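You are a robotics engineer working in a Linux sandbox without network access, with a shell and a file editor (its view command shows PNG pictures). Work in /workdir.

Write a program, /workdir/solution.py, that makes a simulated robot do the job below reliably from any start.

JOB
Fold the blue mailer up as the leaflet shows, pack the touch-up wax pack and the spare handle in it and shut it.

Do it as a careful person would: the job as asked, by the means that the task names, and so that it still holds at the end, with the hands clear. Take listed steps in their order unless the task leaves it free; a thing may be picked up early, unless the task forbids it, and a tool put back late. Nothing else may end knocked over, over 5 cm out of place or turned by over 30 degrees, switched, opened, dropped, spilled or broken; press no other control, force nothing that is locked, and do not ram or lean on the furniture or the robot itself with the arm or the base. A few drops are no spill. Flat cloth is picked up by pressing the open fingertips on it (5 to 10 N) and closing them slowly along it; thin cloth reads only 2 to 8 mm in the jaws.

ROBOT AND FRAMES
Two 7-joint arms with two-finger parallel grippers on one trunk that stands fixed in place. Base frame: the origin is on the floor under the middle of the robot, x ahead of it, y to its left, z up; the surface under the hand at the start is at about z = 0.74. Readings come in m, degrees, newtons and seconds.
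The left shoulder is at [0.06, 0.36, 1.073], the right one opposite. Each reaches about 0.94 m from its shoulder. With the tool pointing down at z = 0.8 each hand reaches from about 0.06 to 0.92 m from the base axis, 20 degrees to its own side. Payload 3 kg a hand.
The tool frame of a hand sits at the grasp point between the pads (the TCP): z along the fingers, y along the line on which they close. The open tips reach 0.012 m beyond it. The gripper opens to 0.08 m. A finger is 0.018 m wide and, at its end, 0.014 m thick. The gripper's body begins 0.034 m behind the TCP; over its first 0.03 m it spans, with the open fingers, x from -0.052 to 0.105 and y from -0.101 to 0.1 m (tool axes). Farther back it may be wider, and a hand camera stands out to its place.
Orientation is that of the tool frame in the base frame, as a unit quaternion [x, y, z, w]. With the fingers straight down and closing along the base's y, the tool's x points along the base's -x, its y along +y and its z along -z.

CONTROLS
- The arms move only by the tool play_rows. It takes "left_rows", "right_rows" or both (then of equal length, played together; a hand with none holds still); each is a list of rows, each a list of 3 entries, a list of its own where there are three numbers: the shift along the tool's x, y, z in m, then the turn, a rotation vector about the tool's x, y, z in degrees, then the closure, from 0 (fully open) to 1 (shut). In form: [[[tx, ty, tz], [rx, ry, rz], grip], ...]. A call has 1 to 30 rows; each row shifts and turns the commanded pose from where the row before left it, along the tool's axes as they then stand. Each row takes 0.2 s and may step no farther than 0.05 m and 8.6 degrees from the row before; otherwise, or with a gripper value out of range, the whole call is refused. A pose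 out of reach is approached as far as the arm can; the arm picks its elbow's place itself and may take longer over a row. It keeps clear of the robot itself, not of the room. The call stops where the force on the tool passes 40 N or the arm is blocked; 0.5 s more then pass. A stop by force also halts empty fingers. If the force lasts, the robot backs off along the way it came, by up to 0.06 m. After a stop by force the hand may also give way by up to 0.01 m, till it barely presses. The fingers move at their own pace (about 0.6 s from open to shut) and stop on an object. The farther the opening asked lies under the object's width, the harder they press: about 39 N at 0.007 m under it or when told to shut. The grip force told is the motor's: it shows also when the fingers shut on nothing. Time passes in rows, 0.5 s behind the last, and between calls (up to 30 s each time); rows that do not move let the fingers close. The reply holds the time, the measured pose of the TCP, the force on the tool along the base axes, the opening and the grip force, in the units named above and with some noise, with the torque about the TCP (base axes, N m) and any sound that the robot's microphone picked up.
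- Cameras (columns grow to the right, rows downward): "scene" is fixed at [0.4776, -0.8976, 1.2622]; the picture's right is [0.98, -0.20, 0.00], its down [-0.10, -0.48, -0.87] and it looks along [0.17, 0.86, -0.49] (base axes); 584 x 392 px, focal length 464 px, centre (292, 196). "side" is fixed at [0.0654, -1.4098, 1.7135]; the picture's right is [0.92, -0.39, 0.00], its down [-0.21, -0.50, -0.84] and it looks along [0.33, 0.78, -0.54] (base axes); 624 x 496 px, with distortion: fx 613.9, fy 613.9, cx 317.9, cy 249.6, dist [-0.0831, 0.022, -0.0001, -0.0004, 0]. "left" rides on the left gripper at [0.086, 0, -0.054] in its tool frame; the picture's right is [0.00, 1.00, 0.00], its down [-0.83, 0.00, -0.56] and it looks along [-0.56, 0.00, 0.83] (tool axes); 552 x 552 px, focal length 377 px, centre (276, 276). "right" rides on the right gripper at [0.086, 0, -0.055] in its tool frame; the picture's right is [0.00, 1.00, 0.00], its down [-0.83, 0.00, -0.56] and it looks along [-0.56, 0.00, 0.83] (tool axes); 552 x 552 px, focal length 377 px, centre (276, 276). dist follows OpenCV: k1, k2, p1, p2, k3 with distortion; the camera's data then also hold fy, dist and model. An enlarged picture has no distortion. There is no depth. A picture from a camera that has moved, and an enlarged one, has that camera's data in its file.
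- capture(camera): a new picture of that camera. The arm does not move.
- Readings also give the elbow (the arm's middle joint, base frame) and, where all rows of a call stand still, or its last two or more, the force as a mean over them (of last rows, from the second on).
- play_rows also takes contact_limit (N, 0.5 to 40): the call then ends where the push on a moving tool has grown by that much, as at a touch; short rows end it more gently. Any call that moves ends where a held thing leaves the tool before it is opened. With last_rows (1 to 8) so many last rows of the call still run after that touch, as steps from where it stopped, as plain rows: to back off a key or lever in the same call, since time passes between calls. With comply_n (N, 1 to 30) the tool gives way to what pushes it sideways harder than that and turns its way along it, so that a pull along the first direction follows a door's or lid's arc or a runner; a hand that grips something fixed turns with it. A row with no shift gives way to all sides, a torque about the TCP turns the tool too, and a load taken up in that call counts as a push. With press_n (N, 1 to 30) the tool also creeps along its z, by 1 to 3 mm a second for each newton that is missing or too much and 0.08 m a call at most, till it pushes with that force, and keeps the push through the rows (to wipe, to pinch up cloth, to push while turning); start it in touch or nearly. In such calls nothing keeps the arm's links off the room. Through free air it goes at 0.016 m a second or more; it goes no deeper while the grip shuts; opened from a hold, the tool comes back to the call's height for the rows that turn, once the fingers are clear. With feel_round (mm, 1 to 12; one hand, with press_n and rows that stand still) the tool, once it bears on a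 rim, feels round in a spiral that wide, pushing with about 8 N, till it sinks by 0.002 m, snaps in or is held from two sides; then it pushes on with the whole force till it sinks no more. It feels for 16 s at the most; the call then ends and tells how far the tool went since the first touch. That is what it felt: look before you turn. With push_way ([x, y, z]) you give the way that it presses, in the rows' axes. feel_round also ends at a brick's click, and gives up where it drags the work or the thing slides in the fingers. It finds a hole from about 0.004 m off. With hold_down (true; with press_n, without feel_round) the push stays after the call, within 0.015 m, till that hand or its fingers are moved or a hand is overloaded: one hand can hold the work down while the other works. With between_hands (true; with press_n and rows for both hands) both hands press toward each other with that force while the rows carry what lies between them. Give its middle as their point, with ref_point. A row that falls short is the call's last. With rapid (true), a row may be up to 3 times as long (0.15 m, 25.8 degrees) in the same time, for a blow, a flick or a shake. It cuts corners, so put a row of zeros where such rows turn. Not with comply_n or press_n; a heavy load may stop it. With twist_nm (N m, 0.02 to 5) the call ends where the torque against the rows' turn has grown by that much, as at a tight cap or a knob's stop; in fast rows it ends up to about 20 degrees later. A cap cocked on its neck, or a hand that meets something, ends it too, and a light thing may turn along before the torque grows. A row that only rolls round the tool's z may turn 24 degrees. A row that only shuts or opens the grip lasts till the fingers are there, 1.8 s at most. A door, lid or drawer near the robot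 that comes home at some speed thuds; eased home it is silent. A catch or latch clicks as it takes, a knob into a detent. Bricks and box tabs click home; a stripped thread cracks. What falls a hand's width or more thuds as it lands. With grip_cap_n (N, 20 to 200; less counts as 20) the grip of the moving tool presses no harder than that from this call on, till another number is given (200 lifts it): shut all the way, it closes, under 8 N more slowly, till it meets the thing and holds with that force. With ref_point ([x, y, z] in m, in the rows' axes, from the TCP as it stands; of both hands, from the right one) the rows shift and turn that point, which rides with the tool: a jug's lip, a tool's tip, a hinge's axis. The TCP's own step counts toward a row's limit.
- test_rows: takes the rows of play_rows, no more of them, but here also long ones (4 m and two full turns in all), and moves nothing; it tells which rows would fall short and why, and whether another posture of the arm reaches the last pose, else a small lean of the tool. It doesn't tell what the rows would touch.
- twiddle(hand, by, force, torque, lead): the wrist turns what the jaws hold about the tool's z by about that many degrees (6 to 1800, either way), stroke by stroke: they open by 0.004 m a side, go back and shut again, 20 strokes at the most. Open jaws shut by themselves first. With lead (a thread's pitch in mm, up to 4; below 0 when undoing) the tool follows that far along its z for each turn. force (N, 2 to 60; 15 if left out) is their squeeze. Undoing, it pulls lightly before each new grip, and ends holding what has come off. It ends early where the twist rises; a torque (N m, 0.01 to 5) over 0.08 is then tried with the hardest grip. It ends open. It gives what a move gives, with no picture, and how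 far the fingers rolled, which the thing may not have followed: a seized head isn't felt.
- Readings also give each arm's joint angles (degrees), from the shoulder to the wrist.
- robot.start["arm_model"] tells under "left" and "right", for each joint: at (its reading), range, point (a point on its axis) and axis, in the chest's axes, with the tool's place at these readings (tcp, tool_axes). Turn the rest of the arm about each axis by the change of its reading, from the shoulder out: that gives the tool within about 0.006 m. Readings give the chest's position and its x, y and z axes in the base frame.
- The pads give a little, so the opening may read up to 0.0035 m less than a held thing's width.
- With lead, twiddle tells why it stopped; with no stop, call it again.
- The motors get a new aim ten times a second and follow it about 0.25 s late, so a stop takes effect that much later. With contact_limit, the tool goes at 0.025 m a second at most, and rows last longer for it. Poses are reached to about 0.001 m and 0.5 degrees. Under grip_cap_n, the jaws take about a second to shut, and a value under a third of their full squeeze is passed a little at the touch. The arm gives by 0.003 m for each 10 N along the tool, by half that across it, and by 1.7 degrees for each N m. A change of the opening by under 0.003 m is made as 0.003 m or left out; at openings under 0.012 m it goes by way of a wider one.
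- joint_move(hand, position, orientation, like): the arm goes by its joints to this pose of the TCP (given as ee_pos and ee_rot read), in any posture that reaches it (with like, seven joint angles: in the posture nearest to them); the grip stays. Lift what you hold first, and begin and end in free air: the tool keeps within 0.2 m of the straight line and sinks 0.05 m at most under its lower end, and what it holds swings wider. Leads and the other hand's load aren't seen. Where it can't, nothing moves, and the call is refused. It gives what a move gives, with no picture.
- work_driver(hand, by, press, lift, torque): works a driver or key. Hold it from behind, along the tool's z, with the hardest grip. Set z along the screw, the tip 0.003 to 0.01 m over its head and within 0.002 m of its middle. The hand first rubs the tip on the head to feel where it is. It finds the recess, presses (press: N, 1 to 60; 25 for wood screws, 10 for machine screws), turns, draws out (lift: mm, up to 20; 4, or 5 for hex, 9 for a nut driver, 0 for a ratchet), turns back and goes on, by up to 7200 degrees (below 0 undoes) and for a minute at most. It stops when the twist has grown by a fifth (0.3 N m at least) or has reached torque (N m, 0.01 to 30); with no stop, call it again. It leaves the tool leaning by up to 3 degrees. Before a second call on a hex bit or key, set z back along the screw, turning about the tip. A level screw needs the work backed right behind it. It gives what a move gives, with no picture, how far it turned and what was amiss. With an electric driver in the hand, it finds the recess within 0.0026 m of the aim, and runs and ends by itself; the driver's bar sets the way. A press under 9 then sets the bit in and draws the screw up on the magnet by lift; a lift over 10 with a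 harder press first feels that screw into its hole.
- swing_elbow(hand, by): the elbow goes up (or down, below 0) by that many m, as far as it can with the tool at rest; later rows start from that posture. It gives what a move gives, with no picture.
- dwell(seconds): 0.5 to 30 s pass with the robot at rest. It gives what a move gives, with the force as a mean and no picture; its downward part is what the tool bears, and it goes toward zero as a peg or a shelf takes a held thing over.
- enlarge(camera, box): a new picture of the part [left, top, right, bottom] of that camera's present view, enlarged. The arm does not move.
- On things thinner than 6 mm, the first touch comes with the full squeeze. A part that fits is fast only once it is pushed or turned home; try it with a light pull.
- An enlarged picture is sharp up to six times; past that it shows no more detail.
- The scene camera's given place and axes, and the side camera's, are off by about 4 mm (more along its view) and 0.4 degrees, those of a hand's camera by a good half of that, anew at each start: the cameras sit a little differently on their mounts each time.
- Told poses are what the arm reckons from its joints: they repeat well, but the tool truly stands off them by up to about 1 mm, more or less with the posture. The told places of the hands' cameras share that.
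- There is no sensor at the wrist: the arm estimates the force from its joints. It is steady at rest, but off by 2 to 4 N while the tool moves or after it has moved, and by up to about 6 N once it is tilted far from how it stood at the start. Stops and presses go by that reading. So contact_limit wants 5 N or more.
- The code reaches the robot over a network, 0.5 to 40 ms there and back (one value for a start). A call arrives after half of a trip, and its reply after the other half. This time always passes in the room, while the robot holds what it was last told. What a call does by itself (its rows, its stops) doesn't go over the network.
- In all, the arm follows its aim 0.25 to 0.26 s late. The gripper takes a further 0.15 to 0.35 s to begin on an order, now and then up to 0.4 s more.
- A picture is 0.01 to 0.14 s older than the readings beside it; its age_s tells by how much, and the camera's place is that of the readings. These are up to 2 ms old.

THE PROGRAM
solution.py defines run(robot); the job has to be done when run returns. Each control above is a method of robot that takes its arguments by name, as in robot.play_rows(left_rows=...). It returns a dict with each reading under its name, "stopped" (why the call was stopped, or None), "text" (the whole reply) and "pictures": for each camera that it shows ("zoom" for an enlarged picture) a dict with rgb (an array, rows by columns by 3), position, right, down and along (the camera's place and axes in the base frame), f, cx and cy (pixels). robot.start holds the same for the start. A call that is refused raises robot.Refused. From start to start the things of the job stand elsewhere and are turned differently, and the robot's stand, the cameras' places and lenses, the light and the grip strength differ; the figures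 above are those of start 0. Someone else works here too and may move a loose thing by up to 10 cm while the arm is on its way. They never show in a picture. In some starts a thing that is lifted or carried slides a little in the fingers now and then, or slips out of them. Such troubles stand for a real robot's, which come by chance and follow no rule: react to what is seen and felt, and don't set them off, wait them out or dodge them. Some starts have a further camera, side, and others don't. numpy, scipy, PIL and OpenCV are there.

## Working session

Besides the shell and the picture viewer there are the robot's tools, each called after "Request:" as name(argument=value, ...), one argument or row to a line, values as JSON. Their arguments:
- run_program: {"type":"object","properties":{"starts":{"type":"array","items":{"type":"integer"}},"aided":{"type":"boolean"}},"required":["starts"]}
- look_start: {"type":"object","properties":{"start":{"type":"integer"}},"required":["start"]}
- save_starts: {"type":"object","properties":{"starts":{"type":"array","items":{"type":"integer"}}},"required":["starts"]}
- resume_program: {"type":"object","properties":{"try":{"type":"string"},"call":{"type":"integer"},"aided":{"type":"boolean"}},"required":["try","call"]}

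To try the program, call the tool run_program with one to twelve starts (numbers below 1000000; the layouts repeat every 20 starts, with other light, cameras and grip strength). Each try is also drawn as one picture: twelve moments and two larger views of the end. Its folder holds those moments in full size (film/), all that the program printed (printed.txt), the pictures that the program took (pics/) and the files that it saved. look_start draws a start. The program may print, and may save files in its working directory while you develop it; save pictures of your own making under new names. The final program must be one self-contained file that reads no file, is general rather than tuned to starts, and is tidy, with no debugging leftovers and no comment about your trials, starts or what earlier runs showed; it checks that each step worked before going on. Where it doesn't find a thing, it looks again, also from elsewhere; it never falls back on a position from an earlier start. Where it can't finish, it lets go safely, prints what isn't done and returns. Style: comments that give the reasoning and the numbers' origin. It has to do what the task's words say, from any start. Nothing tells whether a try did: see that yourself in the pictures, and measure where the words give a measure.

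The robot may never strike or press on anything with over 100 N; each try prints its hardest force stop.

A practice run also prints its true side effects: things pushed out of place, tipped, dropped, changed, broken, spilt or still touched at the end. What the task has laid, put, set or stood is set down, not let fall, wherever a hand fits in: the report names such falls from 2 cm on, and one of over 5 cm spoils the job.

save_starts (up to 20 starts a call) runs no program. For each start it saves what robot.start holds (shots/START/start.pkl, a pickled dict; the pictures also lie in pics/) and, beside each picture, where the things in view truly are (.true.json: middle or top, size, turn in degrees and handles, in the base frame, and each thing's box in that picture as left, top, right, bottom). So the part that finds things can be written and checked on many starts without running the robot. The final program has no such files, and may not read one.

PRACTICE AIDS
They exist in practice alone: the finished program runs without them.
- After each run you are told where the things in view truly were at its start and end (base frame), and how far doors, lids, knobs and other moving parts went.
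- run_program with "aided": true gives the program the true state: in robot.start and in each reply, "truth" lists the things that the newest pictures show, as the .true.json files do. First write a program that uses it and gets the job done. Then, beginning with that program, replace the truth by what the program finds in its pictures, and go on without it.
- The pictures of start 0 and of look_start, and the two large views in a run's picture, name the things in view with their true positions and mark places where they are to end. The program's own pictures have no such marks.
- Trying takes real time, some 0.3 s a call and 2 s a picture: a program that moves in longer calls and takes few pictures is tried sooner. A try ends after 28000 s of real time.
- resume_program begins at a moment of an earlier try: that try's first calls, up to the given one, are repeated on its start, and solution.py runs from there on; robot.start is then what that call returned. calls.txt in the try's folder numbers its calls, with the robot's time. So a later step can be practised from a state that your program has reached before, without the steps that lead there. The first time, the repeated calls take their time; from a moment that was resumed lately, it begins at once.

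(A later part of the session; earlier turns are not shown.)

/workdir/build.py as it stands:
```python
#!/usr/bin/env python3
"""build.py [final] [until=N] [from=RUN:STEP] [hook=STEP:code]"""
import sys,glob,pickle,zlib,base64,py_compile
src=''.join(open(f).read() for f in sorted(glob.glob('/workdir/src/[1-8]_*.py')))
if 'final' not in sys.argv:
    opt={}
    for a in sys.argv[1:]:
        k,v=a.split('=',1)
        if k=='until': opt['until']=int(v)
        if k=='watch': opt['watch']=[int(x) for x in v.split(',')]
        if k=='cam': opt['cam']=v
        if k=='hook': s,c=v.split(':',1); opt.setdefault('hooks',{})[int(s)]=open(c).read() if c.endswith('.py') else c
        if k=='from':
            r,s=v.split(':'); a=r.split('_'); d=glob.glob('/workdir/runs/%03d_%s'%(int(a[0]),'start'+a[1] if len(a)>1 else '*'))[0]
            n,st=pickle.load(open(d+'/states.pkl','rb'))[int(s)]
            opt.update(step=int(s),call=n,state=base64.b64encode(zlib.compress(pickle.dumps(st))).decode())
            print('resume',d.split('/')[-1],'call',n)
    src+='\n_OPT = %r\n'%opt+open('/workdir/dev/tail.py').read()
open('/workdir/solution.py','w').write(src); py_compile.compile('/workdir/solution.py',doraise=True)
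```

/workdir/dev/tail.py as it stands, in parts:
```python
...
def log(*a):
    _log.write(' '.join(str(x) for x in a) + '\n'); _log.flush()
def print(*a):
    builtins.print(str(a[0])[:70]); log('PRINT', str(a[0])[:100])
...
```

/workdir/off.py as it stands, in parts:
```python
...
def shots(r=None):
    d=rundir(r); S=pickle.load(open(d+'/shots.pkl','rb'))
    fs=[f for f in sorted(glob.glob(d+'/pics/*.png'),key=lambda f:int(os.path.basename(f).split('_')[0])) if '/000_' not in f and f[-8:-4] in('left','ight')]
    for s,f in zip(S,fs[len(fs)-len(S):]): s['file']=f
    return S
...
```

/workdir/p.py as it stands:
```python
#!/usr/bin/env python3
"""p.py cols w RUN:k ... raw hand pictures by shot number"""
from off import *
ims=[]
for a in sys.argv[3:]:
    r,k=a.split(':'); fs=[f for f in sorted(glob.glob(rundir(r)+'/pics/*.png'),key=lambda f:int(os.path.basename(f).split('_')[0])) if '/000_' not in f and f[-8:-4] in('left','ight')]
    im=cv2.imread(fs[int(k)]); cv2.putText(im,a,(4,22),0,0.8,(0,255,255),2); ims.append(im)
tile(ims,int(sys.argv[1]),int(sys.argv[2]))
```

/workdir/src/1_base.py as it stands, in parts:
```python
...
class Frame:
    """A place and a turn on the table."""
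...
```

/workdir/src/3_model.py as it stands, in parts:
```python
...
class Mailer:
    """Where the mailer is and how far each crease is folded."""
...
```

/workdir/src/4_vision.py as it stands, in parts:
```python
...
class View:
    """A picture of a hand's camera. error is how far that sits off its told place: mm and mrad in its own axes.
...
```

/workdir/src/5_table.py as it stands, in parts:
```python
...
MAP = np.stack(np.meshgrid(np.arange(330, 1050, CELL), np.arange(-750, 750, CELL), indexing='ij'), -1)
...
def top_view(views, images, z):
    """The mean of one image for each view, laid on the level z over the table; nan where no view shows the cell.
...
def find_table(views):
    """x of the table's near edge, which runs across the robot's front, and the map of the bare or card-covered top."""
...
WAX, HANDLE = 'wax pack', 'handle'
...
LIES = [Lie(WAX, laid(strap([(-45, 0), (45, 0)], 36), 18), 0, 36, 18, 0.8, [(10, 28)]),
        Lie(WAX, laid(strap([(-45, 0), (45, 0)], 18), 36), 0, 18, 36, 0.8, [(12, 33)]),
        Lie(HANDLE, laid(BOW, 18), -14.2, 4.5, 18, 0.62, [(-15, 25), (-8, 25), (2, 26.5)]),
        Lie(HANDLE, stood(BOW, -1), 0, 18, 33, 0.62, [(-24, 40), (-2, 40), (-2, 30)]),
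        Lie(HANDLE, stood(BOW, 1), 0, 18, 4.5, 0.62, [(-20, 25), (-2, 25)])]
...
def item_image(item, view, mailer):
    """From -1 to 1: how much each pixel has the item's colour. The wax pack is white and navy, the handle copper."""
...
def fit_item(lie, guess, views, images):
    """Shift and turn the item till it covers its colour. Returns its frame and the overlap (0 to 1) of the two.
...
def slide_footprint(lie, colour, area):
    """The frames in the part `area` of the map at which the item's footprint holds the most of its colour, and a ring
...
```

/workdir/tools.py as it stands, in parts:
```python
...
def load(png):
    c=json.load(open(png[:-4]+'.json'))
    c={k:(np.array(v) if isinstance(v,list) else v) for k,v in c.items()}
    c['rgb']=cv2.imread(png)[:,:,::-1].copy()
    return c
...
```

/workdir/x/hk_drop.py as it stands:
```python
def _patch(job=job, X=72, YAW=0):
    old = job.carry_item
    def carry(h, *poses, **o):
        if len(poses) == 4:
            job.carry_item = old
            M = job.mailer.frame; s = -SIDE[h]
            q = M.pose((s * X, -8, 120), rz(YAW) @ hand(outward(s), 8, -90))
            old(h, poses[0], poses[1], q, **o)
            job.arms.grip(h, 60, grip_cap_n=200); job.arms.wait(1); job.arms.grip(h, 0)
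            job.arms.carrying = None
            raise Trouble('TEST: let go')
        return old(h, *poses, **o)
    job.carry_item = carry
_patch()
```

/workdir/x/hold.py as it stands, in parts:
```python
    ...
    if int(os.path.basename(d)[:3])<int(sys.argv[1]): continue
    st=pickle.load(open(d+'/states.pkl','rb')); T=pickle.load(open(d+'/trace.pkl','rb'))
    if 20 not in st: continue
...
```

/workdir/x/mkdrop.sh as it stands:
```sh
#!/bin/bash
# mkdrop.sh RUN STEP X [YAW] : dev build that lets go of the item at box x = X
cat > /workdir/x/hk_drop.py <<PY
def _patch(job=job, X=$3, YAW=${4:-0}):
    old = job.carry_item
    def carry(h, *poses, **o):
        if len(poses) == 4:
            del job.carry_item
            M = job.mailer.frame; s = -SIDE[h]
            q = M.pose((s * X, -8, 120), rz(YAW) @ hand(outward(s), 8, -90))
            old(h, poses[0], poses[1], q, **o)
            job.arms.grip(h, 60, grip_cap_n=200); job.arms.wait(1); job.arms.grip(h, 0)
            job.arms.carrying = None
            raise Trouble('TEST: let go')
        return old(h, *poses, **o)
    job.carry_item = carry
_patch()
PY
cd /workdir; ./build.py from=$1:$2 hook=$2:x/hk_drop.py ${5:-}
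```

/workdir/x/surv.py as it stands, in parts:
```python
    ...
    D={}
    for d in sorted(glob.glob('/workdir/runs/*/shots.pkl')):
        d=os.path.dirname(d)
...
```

Request:
resume_program(
  try="079_start209",
  call=493,
  aided=true,
)

```text
start 209: the program crashed; ended at 1121 s after 173 calls; force stops 0; side effects: none; picture: runs/083_start209/film.png
truly, at the start (base frame, m): blue mailer middle [0.667, -0.207, 0.741], turned 26.0 degrees; touch-up wax pack middle [0.681, -0.496, 0.749], turned -21.0 degrees; blue mailer inside top [0.666, -0.203, 0.743], turned 26.0 degrees; spare handle middle [0.691, 0.175, 0.749], turned 66.0 degrees; blue mailer left inner wall middle [0.496, -0.291, 0.741], turned to -0.0 degrees (shut 90.0, open 0.0); blue mailer left wall top middle [0.526, -0.277, 0.741], turned to -0.0 degrees (shut 90.0, open 0.0); blue mailer left front ear middle [0.602, -0.332, 0.741], turned to -0.0 degrees (shut 90.0, open 0.0); blue mailer left outer wall middle [0.556, -0.262, 0.741], turned to -0.0 degrees (shut 90.0, open 0.0); blue mailer left back ear middle [0.529, -0.183, 0.741], turned to 0.0 degrees (shut 90.0, open 0.0); blue mailer front wall middle [0.704, -0.282, 0.741], turned to 0.0 degrees (shut 90.0, open 0.0); blue mailer left lid wing middle [0.5, -0.102, 0.741], turned to 0.0 degrees (shut 90.0, open 0.0); blue mailer back wall middle [0.63, -0.131, 0.741], turned to -0.0 degrees (shut 90.0, open 0.0)
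truly, at the end (base frame, m): blue mailer middle [0.636, -0.002, 0.741], turned -89.0 degrees; touch-up wax pack middle [0.662, -0.002, 0.752], turned 90.0 degrees; blue mailer inside top [0.64, -0.001, 0.743], turned -89.0 degrees; spare handle middle [0.627, 0.002, 0.752], turned -89.0 degrees; blue mailer right wall top middle [0.638, -0.092, 0.803], turned to 88.5 degrees (shut 90.0, open 0.0); blue mailer left wall top middle [0.634, 0.089, 0.803], turned to 88.5 degrees (shut 90.0, open 0.0); blue mailer right back ear middle [0.668, -0.091, 0.77], turned to 89.5 degrees (shut 90.0, open 0.0); blue mailer left back ear middle [0.664, 0.089, 0.77], turned to 89.5 degrees (shut 90.0, open 0.0); blue mailer right lid wing middle [0.639, -0.083, 0.778], turned to 92.0 degrees (shut 90.0, open 0.0); blue mailer left lid wing middle [0.635, 0.08, 0.778], turned to 90.2 degrees (shut 90.0, open 0.0); blue mailer right outer wall middle [0.638, -0.095, 0.772], turned to 89.5 degrees (shut 90.0, open 0.0); blue mailer right inner wall middle [0.638, -0.088, 0.773], turned to 90.8 degrees (shut 90.0, open 0.0); blue mailer left outer wall middle [0.634, 0.092, 0.772], turned to 89.5 degrees (shut 90.0, open 0.0); blue mailer left inner wall middle [0.634, 0.085, 0.773], turned to 90.8 degrees (shut 90.0, open 0.0); blue mailer right front ear middle [0.607, -0.092, 0.771], turned to 89.5 degrees (shut 90.0, open 0.0); blue mailer left front ear middle [0.604, 0.088, 0.771], turned to 89.5 degrees (shut 90.0, open 0.0)
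truly, parts that move: blue mailer left inner wall turns from 90 (shut) to 0 (open) degrees: -0 at the start, -0 to 107.2 on the way, 90.8 at the end; blue mailer left wall top turns from 90 (shut) to 0 (open) degrees: -0 at the start, -0.1 to 99 on the way, 88.5 at the end; blue mailer left front ear turns from 90 (shut) to 0 (open) degrees: -0 at the start, -0.9 to 151.6 on the way, 89.5 at the end; blue mailer left outer wall turns from 90 (shut) to 0 (open) degrees: -0 at the start, -1.2 to 90.4 on the way, 89.5 at the end; blue mailer left back ear turns from 90 (shut) to 0 (open) degrees: 0 at the start, -25.5 to 144.5 on the way, 89.5 at the end; blue mailer front wall turns from 90 (shut) to 0 (open) degrees: 0 at the start, 0 to 134.7 on the way, 89.2 at the end; blue mailer left lid wing turns from 90 (shut) to 0 (open) degrees: 0 at the start, 0 to 157.4 on the way, 90.2 at the end; blue mailer back wall turns from 90 (shut) to 0 (open) degrees: -0 at the start, -0 to 147.2 on the way, 91.2 at the end
packing the handle: TEST: let go
The mailer is folded, packed and shut.
Traceback (most recent call last):
  File "solution.py", line 2072, in run
    pickle.dump(_states, open('states.pkl', 'wb')); pickle.dump(_P.shots, open('shots.pkl', 'wb')); pickle.dump(_P.trace, open('trace.pkl', 'wb'))
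    ~~~~~~~~~~~^^^^^^^^^^^^^^^^^^^^^^^^^^^^^^^^^^^
_pickle.PicklingError: Can't pickle <class '<run_path>.Job'>: import of module '<run_path>' failed
```

```bash
cd /workdir && sed -i 's/job.carry_item = old$/del job.carry_item/' x/mkdrop.sh && ./L 83 40 | cut -c1-140; ls runs | tail -3; ./p.py 3 400 83:4 83:5 83:6 83:7 83:8 83:9
```

```text
/workdir/runs/083_start209
  v15 handle 4 (525.0 324.0 100.0) 0.00 ([0.552, 0.239, 0.749], 122.0)
  v15 handle 4 (681.0 183.0 130.0) 0.00 ([0.552, 0.239, 0.749], 122.0)
  v16 handle 2 (550.7 239.5 -57.5) 0.92 ([0.552, 0.239, 0.749], 122.0)
  v16 handle 2 (513.0 336.0 -80.0) 0.00 ([0.552, 0.239, 0.749], 122.0)
  v16 handle 2 (633.0 183.0 -10.0) 0.00 ([0.552, 0.239, 0.749], 122.0)
  v16 handle 3 (570.5 215.1 139.9) 0.44 ([0.552, 0.239, 0.749], 122.0)
  v16 handle 3 (525.0 324.0 100.0) 0.00 ([0.552, 0.239, 0.749], 122.0)
  v16 handle 3 (678.0 189.0 140.0) 0.00 ([0.552, 0.239, 0.749], 122.0)
  v16 handle 4 (565.5 218.5 136.5) 0.36 ([0.552, 0.239, 0.749], 122.0)
  v16 handle 4 (525.0 324.0 100.0) 0.00 ([0.552, 0.239, 0.749], 122.0)
  v16 handle 4 (678.0 189.0 140.0) 0.00 ([0.552, 0.239, 0.749], 122.0)
  v17 handle 2 (670.7 413.4 5.4) 0.85 ([0.67, 0.415, 0.749], -175.0)
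  v17 handle 2 (771.0 444.0 30.0) 0.00 ([0.67, 0.415, 0.749], -175.0)
  v17 handle 2 (603.3 448.3 -59.2) 0.53 ([0.67, 0.415, 0.749], -175.0)
  v17 handle 3 (633.2 415.7 166.3) 0.45 ([0.67, 0.415, 0.749], -175.0)
  v17 handle 3 (747.0 444.0 30.0) 0.00 ([0.67, 0.415, 0.749], -175.0)
  v17 handle 3 (555.0 492.0 170.0) 0.00 ([0.67, 0.415, 0.749], -175.0)
  v17 handle 4 (645.6 411.6 170.3) 0.38 ([0.67, 0.415, 0.749], -175.0)
  v17 handle 4 (747.0 444.0 30.0) 0.00 ([0.67, 0.415, 0.749], -175.0)
  v17 handle 4 (555.0 492.0 170.0) 0.00 ([0.67, 0.415, 0.749], -175.0)
  v18 handle 2 (670.5 413.5 5.5) 0.82 ([0.67, 0.415, 0.749], -175.0)
  v18 handle 2 (576.0 432.0 -30.0) 0.00 ([0.67, 0.415, 0.749], -175.0)
  v18 handle 2 (768.0 456.0 -170.0) 0.00 ([0.67, 0.415, 0.749], -175.0)
  v18 handle 3 (633.3 417.9 162.7) 0.44 ([0.67, 0.415, 0.749], -175.0)
  v18 handle 3 (549.0 480.0 170.0) 0.00 ([0.67, 0.415, 0.749], -175.0)
  v18 handle 3 (756.0 441.0 20.0) 0.00 ([0.67, 0.415, 0.749], -175.0)
  v18 handle 4 (635.0 414.8 165.2) 0.37 ([0.67, 0.415, 0.749], -175.0)
  v18 handle 4 (753.0 441.0 20.0) 0.00 ([0.67, 0.415, 0.749], -175.0)
  v18 handle 4 (549.0 480.0 170.0) 0.00 ([0.67, 0.415, 0.749], -175.0)
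  STOP #594 stopped in row 1 (left hand): the held thing left the tool; the commanded pose is now the  [ 0.5 -0.3  0. ] [-1.   0.7 -2. ]
  v19 0.89 0s (636.9 2.1 -88.9) err[-2.3 1.0 -0.1] F90 L-58 B88 be+89 be-89 fe-89 fe+89 o+90 t+88 i+91 o-90 t-88 i-91 w-90 w+91 T61
== 20 shutting the lid  #607 t=1031 peak=4
  v21,22 0.83 0s (635.7 0.2 -88.7) err[-0.5 -0.3 0.1] F90 L-58 B88 be+89 be-89 fe-89 fe+89 o+90 t+88 i+91 o-90 t-88 i-91 w-89 w+92 T60
  v23 0.88 0s (636.9 2.1 -89.0) err[-2.2 1.0 -0.1] F90 L-58 B88 be+89 be-89 fe-89 fe+89 o+90 t+88 i+91 o-90 t-88 i-91 w-90 w+91 T61
  v24 0.80 0s (638.4 2.8 -89.3) err[-2.8 2.5 -0.5] F90 L-57(-60) B88 be+89 be-89 fe-89 fe+89 o+90 t+88 i+91 o-90 t-88 i-91 w-91 w+91 T62(60)
  v25 0.70 0s (638.1 2.7 -89.8) err[-3.3 2.1 -0.4] F90 L22(17) B88(91) be+89 be-89 fe-89 fe+89 o+90 t+88 i+91 o-90 t-88 i-91 w-91 w+93 T57(6
  v26,27 0.75 1s (635.2 -1.2 -88.6) err[-0.5 -0.7 0.2] F90 L94 B88 be+89 be-89 fe-89 fe+89 o+90 t+88 i+91 o-90 t-88 i-91 w-92 w+92 T93
  v28,29 0.70 1s (634.8 -2.8 -88.7) err[1.1 -1.3 0.1] F90 L93 B88 be+89 be-89 fe-89 fe+89 o+90 t+88 i+91 o-90 t-88 i-91 w-92 w+92 T93
PRINT The mailer is folded, packed and shut.
END #666 t=1121 peak=20 cpu=8
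081_start209
082_start209
083_start209
```

```bash
cd /workdir && grep -v " 0.00 (" runs/083_start209/log.txt | cut -c1-110 | head -60
```

```text
== 19 packing the handle  #493 t=853 peak=2
  v0,1 0.80 0s (635.4 0.0 -88.7) err[-0.4 -0.6 0.0] F90 L-58 B88 be+89 be-89 fe-89 fe+89 o+90 t+88 i+91 o-90 t
  v2 handle 2 (691.2 409.2 0.1) 0.85 ([0.69, 0.411, 0.749], -1.0)
  v2 handle 3 (654.8 417.0 157.6) 0.42 ([0.69, 0.411, 0.749], -1.0)
  v2 handle 4 (640.9 419.9 161.9) 0.37 ([0.69, 0.411, 0.749], -1.0)
  v3 0.83 0s (638.4 2.5 -89.2) err[-2.7 2.5 -0.4] F90 L-58 B88 be+89 be-89 fe-89 fe+89 o+90 t+88 i+91 o-90 t-8
PRINT packing the handle: TEST: let go
  v4,5 0.74 0s (635.2 0.2 -88.7) err[-0.6 -0.8 0.1] F90 L-58 B88 be+89 be-89 fe-89 fe+89 o+90 t+88 i+91 o-90 t
  v7,8 0.75 0s (635.5 0.1 -88.7) err[-0.4 -0.5 0.0] F90 L-58 B88 be+89 be-89 fe-89 fe+89 o+90 t+88 i+91 o-90 t
  STOP #541 stopped in row 27 (left hand): the held thing left the tool; the commanded pose is now the [2.7 0.
  v9,10 0.79 0s (635.4 -0.2 -88.7) err[-0.2 -0.6 0.1] F90 L-58 B88 be+89 be-89 fe-89 fe+89 o+90 t+88 i+91 o-90
  v11,12,13,14 handle 2 (553.8 240.3 -59.1) 0.68 ([0.552, 0.239, 0.749], 122.0)
  v11,12,13,14 handle 2 (623.5 170.7 -29.9) 0.29 ([0.552, 0.239, 0.749], 122.0)
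  v11,12,13,14 handle 2 (559.6 282.6 -134.1) 0.43 ([0.552, 0.239, 0.749], 122.0)
  v11,12,13,14 handle 3 (539.2 265.8 102.7) 0.35 ([0.552, 0.239, 0.749], 122.0)
  v11,12,13,14 handle 3 (531.5 268.8 114.0) 0.50 ([0.552, 0.239, 0.749], 122.0)
  v11,12,13,14 handle 4 (557.8 221.6 122.4) 0.42 ([0.552, 0.239, 0.749], 122.0)
  v11,12,13,14 handle 4 (529.8 189.9 76.6) 0.54 ([0.552, 0.239, 0.749], 122.0)
  v15 handle 2 (550.7 239.5 -57.6) 0.91 ([0.552, 0.239, 0.749], 122.0)
  v15 handle 3 (569.9 217.1 140.4) 0.44 ([0.552, 0.239, 0.749], 122.0)
  v15 handle 4 (583.2 204.4 140.2) 0.38 ([0.552, 0.239, 0.749], 122.0)
  v16 handle 2 (550.7 239.5 -57.5) 0.92 ([0.552, 0.239, 0.749], 122.0)
  v16 handle 3 (570.5 215.1 139.9) 0.44 ([0.552, 0.239, 0.749], 122.0)
  v16 handle 4 (565.5 218.5 136.5) 0.36 ([0.552, 0.239, 0.749], 122.0)
  v17 handle 2 (670.7 413.4 5.4) 0.85 ([0.67, 0.415, 0.749], -175.0)
  v17 handle 2 (603.3 448.3 -59.2) 0.53 ([0.67, 0.415, 0.749], -175.0)
  v17 handle 3 (633.2 415.7 166.3) 0.45 ([0.67, 0.415, 0.749], -175.0)
  v17 handle 4 (645.6 411.6 170.3) 0.38 ([0.67, 0.415, 0.749], -175.0)
  v18 handle 2 (670.5 413.5 5.5) 0.82 ([0.67, 0.415, 0.749], -175.0)
  v18 handle 3 (633.3 417.9 162.7) 0.44 ([0.67, 0.415, 0.749], -175.0)
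  v18 handle 4 (635.0 414.8 165.2) 0.37 ([0.67, 0.415, 0.749], -175.0)
  STOP #594 stopped in row 1 (left hand): the held thing left the tool; the commanded pose is now the  [ 0.5 -
  v19 0.89 0s (636.9 2.1 -88.9) err[-2.3 1.0 -0.1] F90 L-58 B88 be+89 be-89 fe-89 fe+89 o+90 t+88 i+91 o-90 t-
== 20 shutting the lid  #607 t=1031 peak=4
  v21,22 0.83 0s (635.7 0.2 -88.7) err[-0.5 -0.3 0.1] F90 L-58 B88 be+89 be-89 fe-89 fe+89 o+90 t+88 i+91 o-90
  v23 0.88 0s (636.9 2.1 -89.0) err[-2.2 1.0 -0.1] F90 L-58 B88 be+89 be-89 fe-89 fe+89 o+90 t+88 i+91 o-90 t-
  v24 0.80 0s (638.4 2.8 -89.3) err[-2.8 2.5 -0.5] F90 L-57(-60) B88 be+89 be-89 fe-89 fe+89 o+90 t+88 i+91 o-
  v25 0.70 0s (638.1 2.7 -89.8) err[-3.3 2.1 -0.4] F90 L22(17) B88(91) be+89 be-89 fe-89 fe+89 o+90 t+88 i+91 
  v26,27 0.75 1s (635.2 -1.2 -88.6) err[-0.5 -0.7 0.2] F90 L94 B88 be+89 be-89 fe-89 fe+89 o+90 t+88 i+91 o-90
  v28,29 0.70 1s (634.8 -2.8 -88.7) err[1.1 -1.3 0.1] F90 L93 B88 be+89 be-89 fe-89 fe+89 o+90 t+88 i+91 o-90 
PRINT The mailer is folded, packed and shut.
END #666 t=1121 peak=20 cpu=8
```

View /workdir/view/a.png

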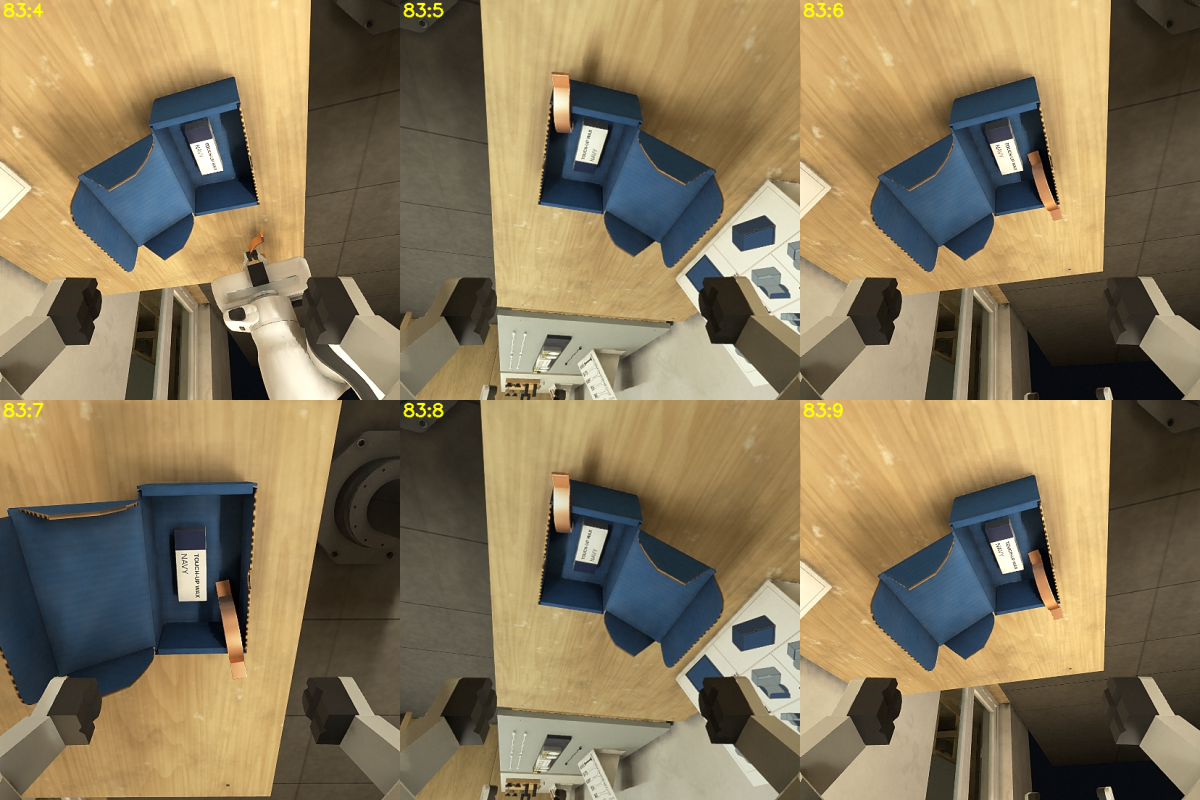

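```bash
cd /workdir && x/mkdrop.sh 79_209 19 112 0 until=20
```

```text
resume 079_start209 call 493
```

Request:
resume_program(
  try="079_start209",
  call=493,
  aided=true,
)

```text
start 209: the program ran to its end; ended at 997 s after 96 calls; force stops 0; side effects: none; picture: runs/084_start209/film.png
truly, at the start (base frame, m): blue mailer middle [0.667, -0.207, 0.741], turned 26.0 degrees; touch-up wax pack middle [0.681, -0.496, 0.749], turned -21.0 degrees; blue mailer inside top [0.666, -0.203, 0.743], turned 26.0 degrees; spare handle middle [0.691, 0.175, 0.749], turned 66.0 degrees; blue mailer left inner wall middle [0.496, -0.291, 0.741], turned to -0.0 degrees (shut 90.0, open 0.0); blue mailer left wall top middle [0.526, -0.277, 0.741], turned to -0.0 degrees (shut 90.0, open 0.0); blue mailer left front ear middle [0.602, -0.332, 0.741], turned to -0.0 degrees (shut 90.0, open 0.0); blue mailer left outer wall middle [0.556, -0.262, 0.741], turned to -0.0 degrees (shut 90.0, open 0.0); blue mailer left back ear middle [0.529, -0.183, 0.741], turned to 0.0 degrees (shut 90.0, open 0.0); blue mailer front wall middle [0.704, -0.282, 0.741], turned to 0.0 degrees (shut 90.0, open 0.0); blue mailer left lid wing middle [0.5, -0.102, 0.741], turned to 0.0 degrees (shut 90.0, open 0.0); blue mailer back wall middle [0.63, -0.131, 0.741], turned to -0.0 degrees (shut 90.0, open 0.0)
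truly, at the end (base frame, m): blue mailer middle [0.636, -0.002, 0.741], turned -89.0 degrees; touch-up wax pack middle [0.661, -0.01, 0.752], turned 105.0 degrees; blue mailer inside top [0.64, -0.002, 0.743], turned -89.0 degrees; spare handle middle [0.638, 0.002, 0.761], turned 91.0 degrees; blue mailer left lid wing middle [0.724, 0.082, 0.848], turned to 90.2 degrees (shut 90.0, open 0.0); blue mailer tuck flap middle [0.782, 0.002, 0.881], turned to 59.5 degrees (shut 90.0, open 0.0); blue mailer lid middle [0.736, 0.001, 0.828], turned to -59.9 degrees (shut 90.0, open 0.0); blue mailer left wall top middle [0.634, 0.089, 0.803], turned to 88.5 degrees (shut 90.0, open 0.0); blue mailer right lid wing middle [0.728, -0.081, 0.848], turned to 92.0 degrees (shut 90.0, open 0.0); blue mailer right wall top middle [0.638, -0.092, 0.803], turned to 88.6 degrees (shut 90.0, open 0.0); blue mailer left inner wall middle [0.634, 0.085, 0.773], turned to 90.8 degrees (shut 90.0, open 0.0); blue mailer back wall middle [0.691, 0.0, 0.772], turned to 89.5 degrees (shut 90.0, open 0.0); blue mailer left outer wall middle [0.634, 0.092, 0.772], turned to 89.5 degrees (shut 90.0, open 0.0); blue mailer front wall middle [0.582, -0.003, 0.772], turned to 89.3 degrees (shut 90.0, open 0.0); blue mailer left back ear middle [0.665, 0.089, 0.771], turned to 89.5 degrees (shut 90.0, open 0.0); blue mailer left front ear middle [0.604, 0.088, 0.771], turned to 89.5 degrees (shut 90.0, open 0.0)
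truly, parts that move: blue mailer left inner wall turns from 90 (shut) to 0 (open) degrees: -0 at the start, -0 to 90.8 on the way, 90.8 at the end; blue mailer left wall top turns from 90 (shut) to 0 (open) degrees: -0 at the start, -0 to 88.5 on the way, 88.5 at the end; blue mailer left front ear turns from 90 (shut) to 0 (open) degrees: -0 at the start, -0 to 89.5 on the way, 89.5 at the end; blue mailer left outer wall turns from 90 (shut) to 0 (open) degrees: -0 at the start, -0 to 89.5 on the way, 89.5 at the end; blue mailer left back ear turns from 90 (shut) to 0 (open) degrees: 0 at the start, 0 to 89.5 on the way, 89.5 at the end; blue mailer front wall turns from 90 (shut) to 0 (open) degrees: 0 at the start, 0 to 89.3 on the way, 89.3 at the end; blue mailer left lid wing turns from 90 (shut) to 0 (open) degrees: 0 at the start, 0 to 90.2 on the way, 90.2 at the end; blue mailer back wall turns from 90 (shut) to 0 (open) degrees: -0 at the start, -0 to 89.5 on the way, 89.5 at the end
packing the handle: TEST: let go
```

```bash
cd /workdir && cat > G <<'EOF'
#!/bin/bash
# G [run dir] : short log of the newest run without failed fits
d=${1:-$(ls -d /workdir/runs/* | tail -1)}; echo $d
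grep -vE "(handle|pack) [0-9] \([^)]*\) 0\.[0-4]" $d/log.txt | cut -c1-${2:-100}
EOF
chmod +x G; ./G
```

```text
/workdir/runs/084_start209
== 19 packing the handle  #493 t=853 peak=2
  v0,1 0.81 0s (635.6 -0.1 -88.8) err[-0.3 -0.4 -0.0] F90 L-58 B88 be+89 be-89 fe-89 fe+89 o+90 t+88
  v2 handle 2 (691.3 409.2 -0.1) 0.86 ([0.69, 0.411, 0.749], -1.0)
  v3 0.85 0s (637.1 2.4 -89.0) err[-2.6 1.1 -0.2] F90 L-58 B88 be+89 be-89 fe-89 fe+89 o+90 t+88 i+9
PRINT packing the handle: TEST: let go
  v4,5 0.78 0s (635.2 0.1 -88.7) err[-0.4 -0.4 0.4] F90 L-58 B88 be+89 be-89 fe-89 fe+89 o+90 t+88 i
  v7,8 0.78 0s (635.1 0.1 -88.7) err[-0.4 -0.6 0.4] F90 L-58 B88 be+89 be-89 fe-89 fe+89 o+90 t+88 i
  STOP #545 stopped in row 3 (left hand): the force on the tool changed by as much as was asked; the
  v9,10 0.80 0s (635.0 -0.2 -88.6) err[-0.2 -0.7 0.5] F90 L-58 B88 be+89 be-89 fe-89 fe+89 o+90 t+88
  v11,12,13,14 handle 3 (602.5 275.6 91.2) 0.76 ([0.602, 0.274, 0.757], 91.0)
  v11,12,13,14 handle 3 (604.7 275.8 95.1) 0.76 ([0.602, 0.274, 0.757], 91.0)
  v11,12,13,14 handle 4 (601.9 276.8 94.1) 0.51 ([0.602, 0.274, 0.757], 91.0)
  v11,12,13,14 handle 4 (609.3 277.5 106.7) 0.63 ([0.602, 0.274, 0.757], 91.0)
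  v15 handle 2 (598.1 270.5 77.1) 0.53 ([0.602, 0.274, 0.757], 91.0)
  v15 handle 3 (602.4 275.5 91.8) 0.91 ([0.602, 0.274, 0.757], 91.0)
  v15 handle 4 (602.5 279.7 91.5) 0.75 ([0.602, 0.274, 0.757], 91.0)
  v16 0.84 0s (638.0 2.4 -89.1) err[-2.7 2.3 0.0] F90 L-57 B88 be+89 be-89 fe-89 fe+89 o+90 t+88 i+9
== 20 shutting the lid  #589 t=997 peak=4
END #589 t=997 peak=0 cpu=4
```

```bash
cd /workdir && ./p.py 3 400 84:5 84:6 84:7 84:10 84:16 84:18
```

```text
(no output)
```

View /workdir/view/a.png

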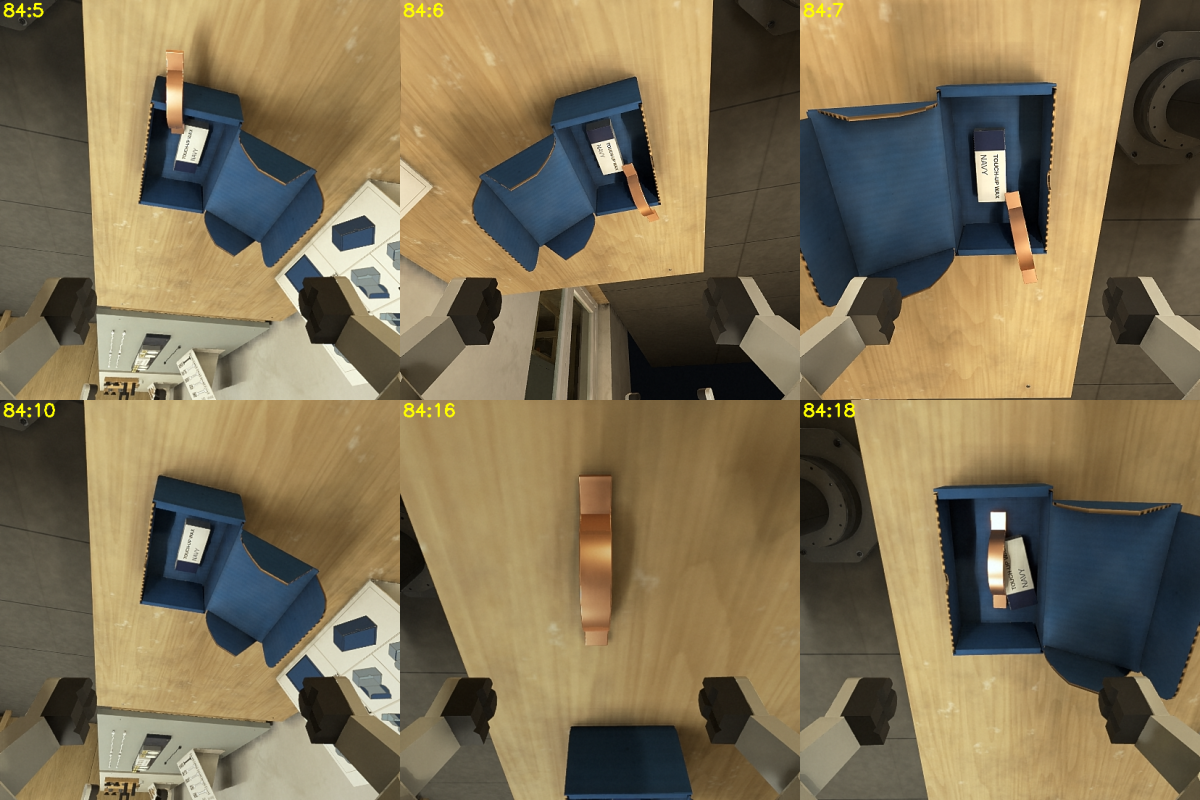

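```bash
cd /workdir && x/mkdrop.sh 79_209 19 140 0 until=20
```

```text
resume 079_start209 call 493
```

Request:
resume_program(
  try="079_start209",
  call=493,
  aided=true,
)

```text
start 209: the program ran to its end; ended at 1076 s after 165 calls; force stops 0; side effects: none; picture: runs/085_start209/film.png
truly, at the start (base frame, m): blue mailer middle [0.667, -0.207, 0.741], turned 26.0 degrees; touch-up wax pack middle [0.681, -0.496, 0.749], turned -21.0 degrees; blue mailer inside top [0.666, -0.203, 0.743], turned 26.0 degrees; spare handle middle [0.691, 0.175, 0.749], turned 66.0 degrees; blue mailer left inner wall middle [0.496, -0.291, 0.741], turned to -0.0 degrees (shut 90.0, open 0.0); blue mailer left wall top middle [0.526, -0.277, 0.741], turned to -0.0 degrees (shut 90.0, open 0.0); blue mailer left front ear middle [0.602, -0.332, 0.741], turned to -0.0 degrees (shut 90.0, open 0.0); blue mailer left outer wall middle [0.556, -0.262, 0.741], turned to -0.0 degrees (shut 90.0, open 0.0); blue mailer left back ear middle [0.529, -0.183, 0.741], turned to 0.0 degrees (shut 90.0, open 0.0); blue mailer front wall middle [0.704, -0.282, 0.741], turned to 0.0 degrees (shut 90.0, open 0.0); blue mailer left lid wing middle [0.5, -0.102, 0.741], turned to 0.0 degrees (shut 90.0, open 0.0); blue mailer back wall middle [0.63, -0.131, 0.741], turned to -0.0 degrees (shut 90.0, open 0.0)
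truly, at the end (base frame, m): blue mailer middle [0.638, 0.0, 0.741], turned -90.0 degrees; touch-up wax pack middle [0.664, -0.002, 0.752], turned 86.0 degrees; blue mailer inside top [0.642, 0.0, 0.743], turned -90.0 degrees; spare handle middle [0.629, 0.003, 0.752], turned -95.0 degrees; blue mailer left lid wing middle [0.727, 0.082, 0.848], turned to 90.1 degrees (shut 90.0, open 0.0); blue mailer tuck flap middle [0.784, 0.001, 0.881], turned to 59.4 degrees (shut 90.0, open 0.0); blue mailer lid middle [0.738, 0.001, 0.828], turned to -59.8 degrees (shut 90.0, open 0.0); blue mailer left wall top middle [0.638, 0.091, 0.803], turned to 88.5 degrees (shut 90.0, open 0.0); blue mailer right lid wing middle [0.727, -0.081, 0.848], turned to 91.9 degrees (shut 90.0, open 0.0); blue mailer right wall top middle [0.638, -0.09, 0.803], turned to 88.6 degrees (shut 90.0, open 0.0); blue mailer left inner wall middle [0.638, 0.087, 0.773], turned to 90.8 degrees (shut 90.0, open 0.0); blue mailer back wall middle [0.692, 0.0, 0.772], turned to 89.5 degrees (shut 90.0, open 0.0); blue mailer left outer wall middle [0.638, 0.094, 0.772], turned to 89.5 degrees (shut 90.0, open 0.0); blue mailer front wall middle [0.584, 0.0, 0.772], turned to 90.0 degrees (shut 90.0, open 0.0); blue mailer left back ear middle [0.669, 0.091, 0.771], turned to 89.5 degrees (shut 90.0, open 0.0); blue mailer left front ear middle [0.608, 0.091, 0.771], turned to 89.5 degrees (shut 90.0, open 0.0)
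truly, parts that move: blue mailer left inner wall turns from 90 (shut) to 0 (open) degrees: -0 at the start, -0 to 90.8 on the way, 90.8 at the end; blue mailer left wall top turns from 90 (shut) to 0 (open) degrees: -0 at the start, -0 to 88.5 on the way, 88.5 at the end; blue mailer left front ear turns from 90 (shut) to 0 (open) degrees: -0 at the start, -0 to 89.5 on the way, 89.5 at the end; blue mailer left outer wall turns from 90 (shut) to 0 (open) degrees: -0 at the start, -0 to 89.5 on the way, 89.5 at the end; blue mailer left back ear turns from 90 (shut) to 0 (open) degrees: 0 at the start, 0 to 89.5 on the way, 89.5 at the end; blue mailer front wall turns from 90 (shut) to 0 (open) degrees: 0 at the start, 0 to 90 on the way, 90 at the end; blue mailer left lid wing turns from 90 (shut) to 0 (open) degrees: 0 at the start, 0 to 90.2 on the way, 90.1 at the end; blue mailer back wall turns from 90 (shut) to 0 (open) degrees: -0 at the start, -0 to 89.5 on the way, 89.5 at the end
packing the handle: TEST: let go
```

```bash
cd /workdir && ./G
```

```text
/workdir/runs/085_start209
== 19 packing the handle  #493 t=853 peak=2
  v0,1 0.81 0s (635.6 -0.1 -88.8) err[-0.3 -0.4 -0.0] F90 L-58 B88 be+89 be-89 fe-89 fe+89 o+90 t+88
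  v2 handle 2 (691.2 409.1 -0.0) 0.86 ([0.69, 0.411, 0.749], -1.0)
  v3 0.89 0s (637.5 2.5 -89.1) err[-2.6 1.5 -0.3] F90 L-58 B88 be+89 be-89 fe-89 fe+89 o+90 t+88 i+9
PRINT packing the handle: TEST: let go
  v4,5 0.81 0s (636.1 -0.9 -88.9) err[-0.5 -0.2 0.1] F90 L-58 B88 be+89 be-89 fe-89 fe+89 o+90 t+88 
  v7,8 0.82 0s (636.2 -1.1 -88.9) err[-0.3 -0.2 0.2] F90 L-58 B88 be+89 be-89 fe-89 fe+89 o+90 t+88 
  v9,10,11,12 handle 2 (628.2 158.1 -64.7) 0.63 ([0.629, 0.157, 0.749], 115.0)
  v13,14 0.82 0s (636.1 -1.1 -88.9) err[-0.2 -0.2 0.2] F90 L-58 B88 be+89 be-89 fe-89 fe+89 o+90 t+8
  v15 0.92 0s (635.6 -2.9 -89.0) err[1.5 -0.6 0.2] F90 L-59 B88 be+89 be-89 fe-89 fe+89 o+90 t+88 i+
  v16,17 0.82 0s (638.8 -150.2 -89.3) err[0.2 0.5 0.4] F90 L-58 B88 be+89 be-89 fe-89 fe+89 o+90 t+8
  v18,19,20,21 handle 2 (628.2 157.8 -64.8) 0.73 ([0.629, 0.157, 0.749], 115.0)
  v18,19,20,21 handle 2 (631.8 200.2 -128.5) 0.56 ([0.629, 0.157, 0.749], 115.0)
  v22 handle 2 (627.2 156.9 -64.5) 0.91 ([0.629, 0.157, 0.749], 115.0)
  v22 handle 2 (658.7 101.0 119.1) 0.62 ([0.629, 0.157, 0.749], 115.0)
  v23,24 0.82 0s (638.5 -150.1 -89.4) err[0.1 0.2 0.3] F90 L-58(-60) B88 be+89 be-89 fe-89 fe+89 o+9
  v25 0.91 0s (638.1 -151.8 -89.4) err[1.8 -0.1 0.4] F90 L-59 B88 be+89 be-89 fe-89 fe+89 o+90 t+88 
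  v26,27 0.82 0s (638.5 0.5 -89.6) err[-0.2 0.5 0.4] F90 L-57 B88 be+89 be-89 fe-89 fe+89 o+90 t+88 
  v28 handle 2 (671.5 410.2 5.3) 0.88 ([0.67, 0.412, 0.749], -176.0)
  v29 handle 2 (671.6 409.9 5.5) 0.88 ([0.67, 0.412, 0.749], -176.0)
  v30 0.88 0s (639.3 3.0 -90.1) err[-2.8 1.3 -0.1] F90 L-58 B88 be+89 be-89 fe-89 fe+89 o+90 t+88 i+
== 20 shutting the lid  #658 t=1076 peak=4
END #658 t=1076 peak=0 cpu=6
```

```bash
cd /workdir && cat x/surv.py; cat > x/ovl.py <<'EOF'
from off import *
import off
from multiprocessing import Pool
def one(d):
    S=shots(os.path.basename(d).replace('start',''))
    st=pickle.load(open(d+'/states.pkl','rb'))
    if 0 not in st or 1 not in st or len(S)<6: return None
    S=[s for s in S if s['call']<=st[1][0]][:6]
    j=st[1][1]['job']; 
    wo={}
    V=[]
    for s in S:
        r=dict(s['reading']); h=s['h']; r['pictures']={h:dict(r['pictures'][h],rgb=cv2.imread(s['file'])[:,:,::-1].copy())}
        v=View(h,r,j['errors'][h],wo.get(h)); wo[h]=v.washed_out; V.append(v)
    m=Mailer(Frame(*j['mailer'][1][1:]),{})
    edge,top=find_table(V)
    area=(MAP[...,0]>edge)&(cv2.blur(top.astype(np.float32),(41,41))>0.45)
    o=os.path.basename(d)[:12]
    for item,tn in((HANDLE,'spare handle'),(WAX,'touch-up wax pack')):
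        t=S[-1]['truth'].get(tn)
        if not t: return None
        c=1000*np.array(t['centre'][:2])
        images=[item_image(item,v,m) for v in V]; true=wrong=false=0
        for i,lie in enumerate(l for l in LIES if l.item==item):
            colour=np.nan_to_num(top_view(V,images,0.6*lie.solids[:,4:,2].mean()),nan=-0.5)
            for g in slide_footprint(lie,colour,area):
                f,ov=fit_item(lie,g,V,images); dist=np.linalg.norm(f.c[:2]-c)
                if i==0 and dist<8: true=max(true,ov)
                elif dist<70: wrong=max(wrong,ov)
                else: false=max(false,ov)
        o+='  | %.2f %.2f %.2f'%(true,wrong,false)
    return o
ds=[os.path.dirname(d) for d in sorted(glob.glob('/workdir/runs/*/shots.pkl')) if int(os.path.basename(os.path.dirname(d))[:3])>=int(sys.argv[1])]
with Pool(4) as p:
    for o in p.imap(one,ds):
        if o: print(o)
EOF
nproc; time ./r x/ovl.py 59
```

```text
from off import *
import multiprocessing as mp
def tinted(s,gain,wo=None):
    r=dict(s['reading']); h=s['h']; rgb=np.clip(cv2.imread(s['file'])[:,:,::-1]*np.array(gain),0,255).astype(np.uint8)
    r['pictures']={h:dict(r['pictures'][h],rgb=rgb)}; return View(h,r,s['error'],wo)
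def one(a):
    d,mode=a; cv2.setNumThreads(1)
    S=shots(os.path.basename(d).replace('start',''))
    if len(S)<7 or S[0]['call']>12 or not S[5]['truth'].get('spare handle'): return None
    err={s['h']:s['error'] for s in S[6:12][::-1]}
    if len(err)<2: err={h:np.zeros(6) for h in SIDE}
    S=[dict(s,error=err[s['h']]) for s in S[:6]]; T=S[5]['truth']
    base={h:view([s for s in S if s['h']==h][0]).wood for h in SIDE}
    def gain(h):
        w=base[h]
        if mode=='-': return (1,1,1)
        if mode=='cool': return (0.92,1,1.3*0+min(1.25,w[0]*0.92/w[2]/1.25))
        if mode=='warm': return (1.05,1,w[0]*1.05/w[2]/2.1)
        if mode=='dark': return (100/w[0],)*3
        if mode[0]==h[0] or mode[0]=='b': return (float(mode[1:])/w[0],)*3
        return (1,1,1)
    V=[tinted(s,gain(s['h'])) for s in S[:2]]; V+=[tinted(s,gain(s['h']),V[s['h']=='right'].washed_out) for s in S[2:]]
    m=Mailer(true_frame(T),{})
    out='%s %-5s'%(os.path.basename(d),mode); bad=False
    try: edge,top=find_table(V)
    except Trouble: return out+' NO EDGE',True
    out+=' y%d..%d'%tuple(MAP[0,top.any(0),1][[0,-1]]); e=min((edge-x for x in (440,490,540)),key=abs); bad|=abs(e)>5; out+=' edge %+.1f top %.2f'%(e,top[(MAP[...,0]>edge+10)&(MAP[...,0]<edge+380)&(abs(MAP[...,1])<480)].mean())
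    area = (MAP[..., 0] > edge) & (cv2.blur(top.astype(np.float32), (41, 41)) > 0.45)
    for item,n in ((WAX,'touch-up wax pack'),(HANDLE,'spare handle')):
        p=find_item(item,V,m,area)
        if p is None: out+=' | %s NONE'%item; bad=True; continue
        dd=np.hypot(*(p.frame.c[:2]-1000*np.array(T[n]['centre'][:2]))); k=[l is p.lie for l in LIES].index(True)
        out+=' | %s lie%d %.1f'%(item,k,dd); bad|=dd>10 or k not in (0,2)
    return out,bad
if __name__=='__main__':
    D={}
    for d in sorted(glob.glob('/workdir/runs/*/shots.pkl')):
        d=os.path.dirname(d)
        if int(os.path.basename(d)[:3])>=53 and len(glob.glob(d+'/pics/00[5-9]_*png'))>0: D[d.split('start')[1]]=d
    modes=sys.argv[1].split(','); ds=list(D.values())[::int(sys.argv[2])]
    with mp.Pool(os.cpu_count()) as P: R=[r for r in P.map(one,[(d,m) for m in modes for d in ds],1) if r]
    for o,b in R:
        if b or len(sys.argv)>3: print(o)
    print(len(R),'cases',sum(b for o,b in R),'bad')
2
059_start20  | 0.87 0.39 0.00  | 0.99 0.66 0.75
059_start22  | 0.86 0.50 0.51  | 0.95 0.74 0.84
059_start23  | 0.79 0.50 0.00  | 0.96 0.73 0.63
059_start31  | 0.76 0.55 0.00  | 0.97 0.71 0.80
059_start34  | 0.88 0.55 0.09  | 0.95 0.70 0.74
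059_start35  | 0.88 0.51 0.19  | 0.97 0.83 0.84
061_start21  | 0.82 0.63 0.28  | 0.96 0.75 0.82
061_start24  | 0.92 0.57 0.15  | 0.98 0.79 0.85
061_start25  | 0.92 0.43 0.00  | 0.98 0.74 0.61
061_start26  | 0.89 0.47 0.22  | 0.94 0.74 0.74
061_start27  | 0.83 0.37 0.00  | 0.98 0.78 0.83
061_start29  | 0.85 0.69 0.00  | 0.98 0.76 0.65
064_start21  | 0.81 0.62 0.29  | 0.96 0.75 0.78
064_start30  | 0.79 0.57 0.00  | 0.95 0.69 0.72
064_start32  | 0.89 0.49 0.33  | 0.96 0.68 0.82
064_start33  | 0.79 0.48 0.00  | 0.97 0.00 0.83
064_start36  | 0.81 0.44 0.08  | 0.99 0.75 0.71
064_start37  | 0.88 0.49 0.38  | 0.97 0.78 0.87
064_start38  | 0.79 0.46 0.00  | 0.96 0.77 0.64
067_start40  | 0.86 0.38 0.31  | 0.97 0.72 0.84
067_start41  | 0.82 0.53 0.33  | 0.96 0.71 0.73
067_start42  | 0.91 0.41 0.48  | 0.97 0.73 0.83
067_start43  | 0.86 0.51 0.00  | 0.98 0.70 0.60
067_start44  | 0.93 0.57 0.22  | 0.98 0.79 0.88
067_start45  | 0.89 0.49 0.00  | 0.97 0.74 0.60
067_start46  | 0.93 0.52 0.34  | 0.98 0.73 0.75
067_start47  | 0.83 0.38 0.55  | 0.96 0.79 0.82
069_start48  | 0.82 0.64 0.68  | 0.99 0.77 0.69
069_start49  | 0.89 0.68 0.00  | 0.99 0.76 0.64
069_start50  | 0.79 0.56 0.18  | 0.96 0.69 0.85
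069_start51  | 0.84 0.57 0.22  | 0.95 0.70 0.79
069_start52  | 0.90 0.45 0.33  | 0.95 0.69 0.72
069_start53  | 0.79 0.31 0.00  | 0.97 0.82 0.70
069_start54  | 0.89 0.67 0.00  | 0.96 0.70 0.87
069_start55  | 0.88 0.34 0.44  | 0.98 0.83 0.84
069_start56  | 0.85 0.59 0.00  | 0.97 0.75 0.84
069_start57  | 0.89 0.49 0.12  | 0.97 0.77 0.87
069_start58  | 0.89 0.46 0.00  | 0.99 0.77 0.64
069_start59  | 0.93 0.73 0.00  | 0.96 0.68 0.86
072_start27  | 0.84 0.55 0.03  | 0.98 0.82 0.89
072_start34  | 0.87 0.48 0.17  | 0.95 0.70 0.86
072_start35  | 0.89 0.51 0.15  | 0.97 0.81 0.81
073_start28  | 0.88 0.63 0.19  | 0.98 0.75 0.66
073_start35  | 0.88 0.51 0.14  | 0.98 0.82 0.84
073_start39  | 0.84 0.67 0.23  | 0.97 0.68 0.85
074_start28  | 0.88 0.74 0.13  | 0.98 0.75 0.71
074_start35  | 0.90 0.50 0.12  | 0.97 0.81 0.84
075_start35  | 0.88 0.52 0.15  | 0.98 0.82 0.84
075_start54  | 0.86 0.44 0.00  | 0.96 0.70 0.85
077_start35  | 0.89 0.50 0.13  | 0.97 0.82 0.84
079_start117  | 0.88 0.62 0.59  | 0.98 0.88 0.71
079_start209  | 0.85 0.53 0.00  | 0.98 0.75 0.64
real	0m49.655s
user	1m34.920s
sys	0m2.358s
```

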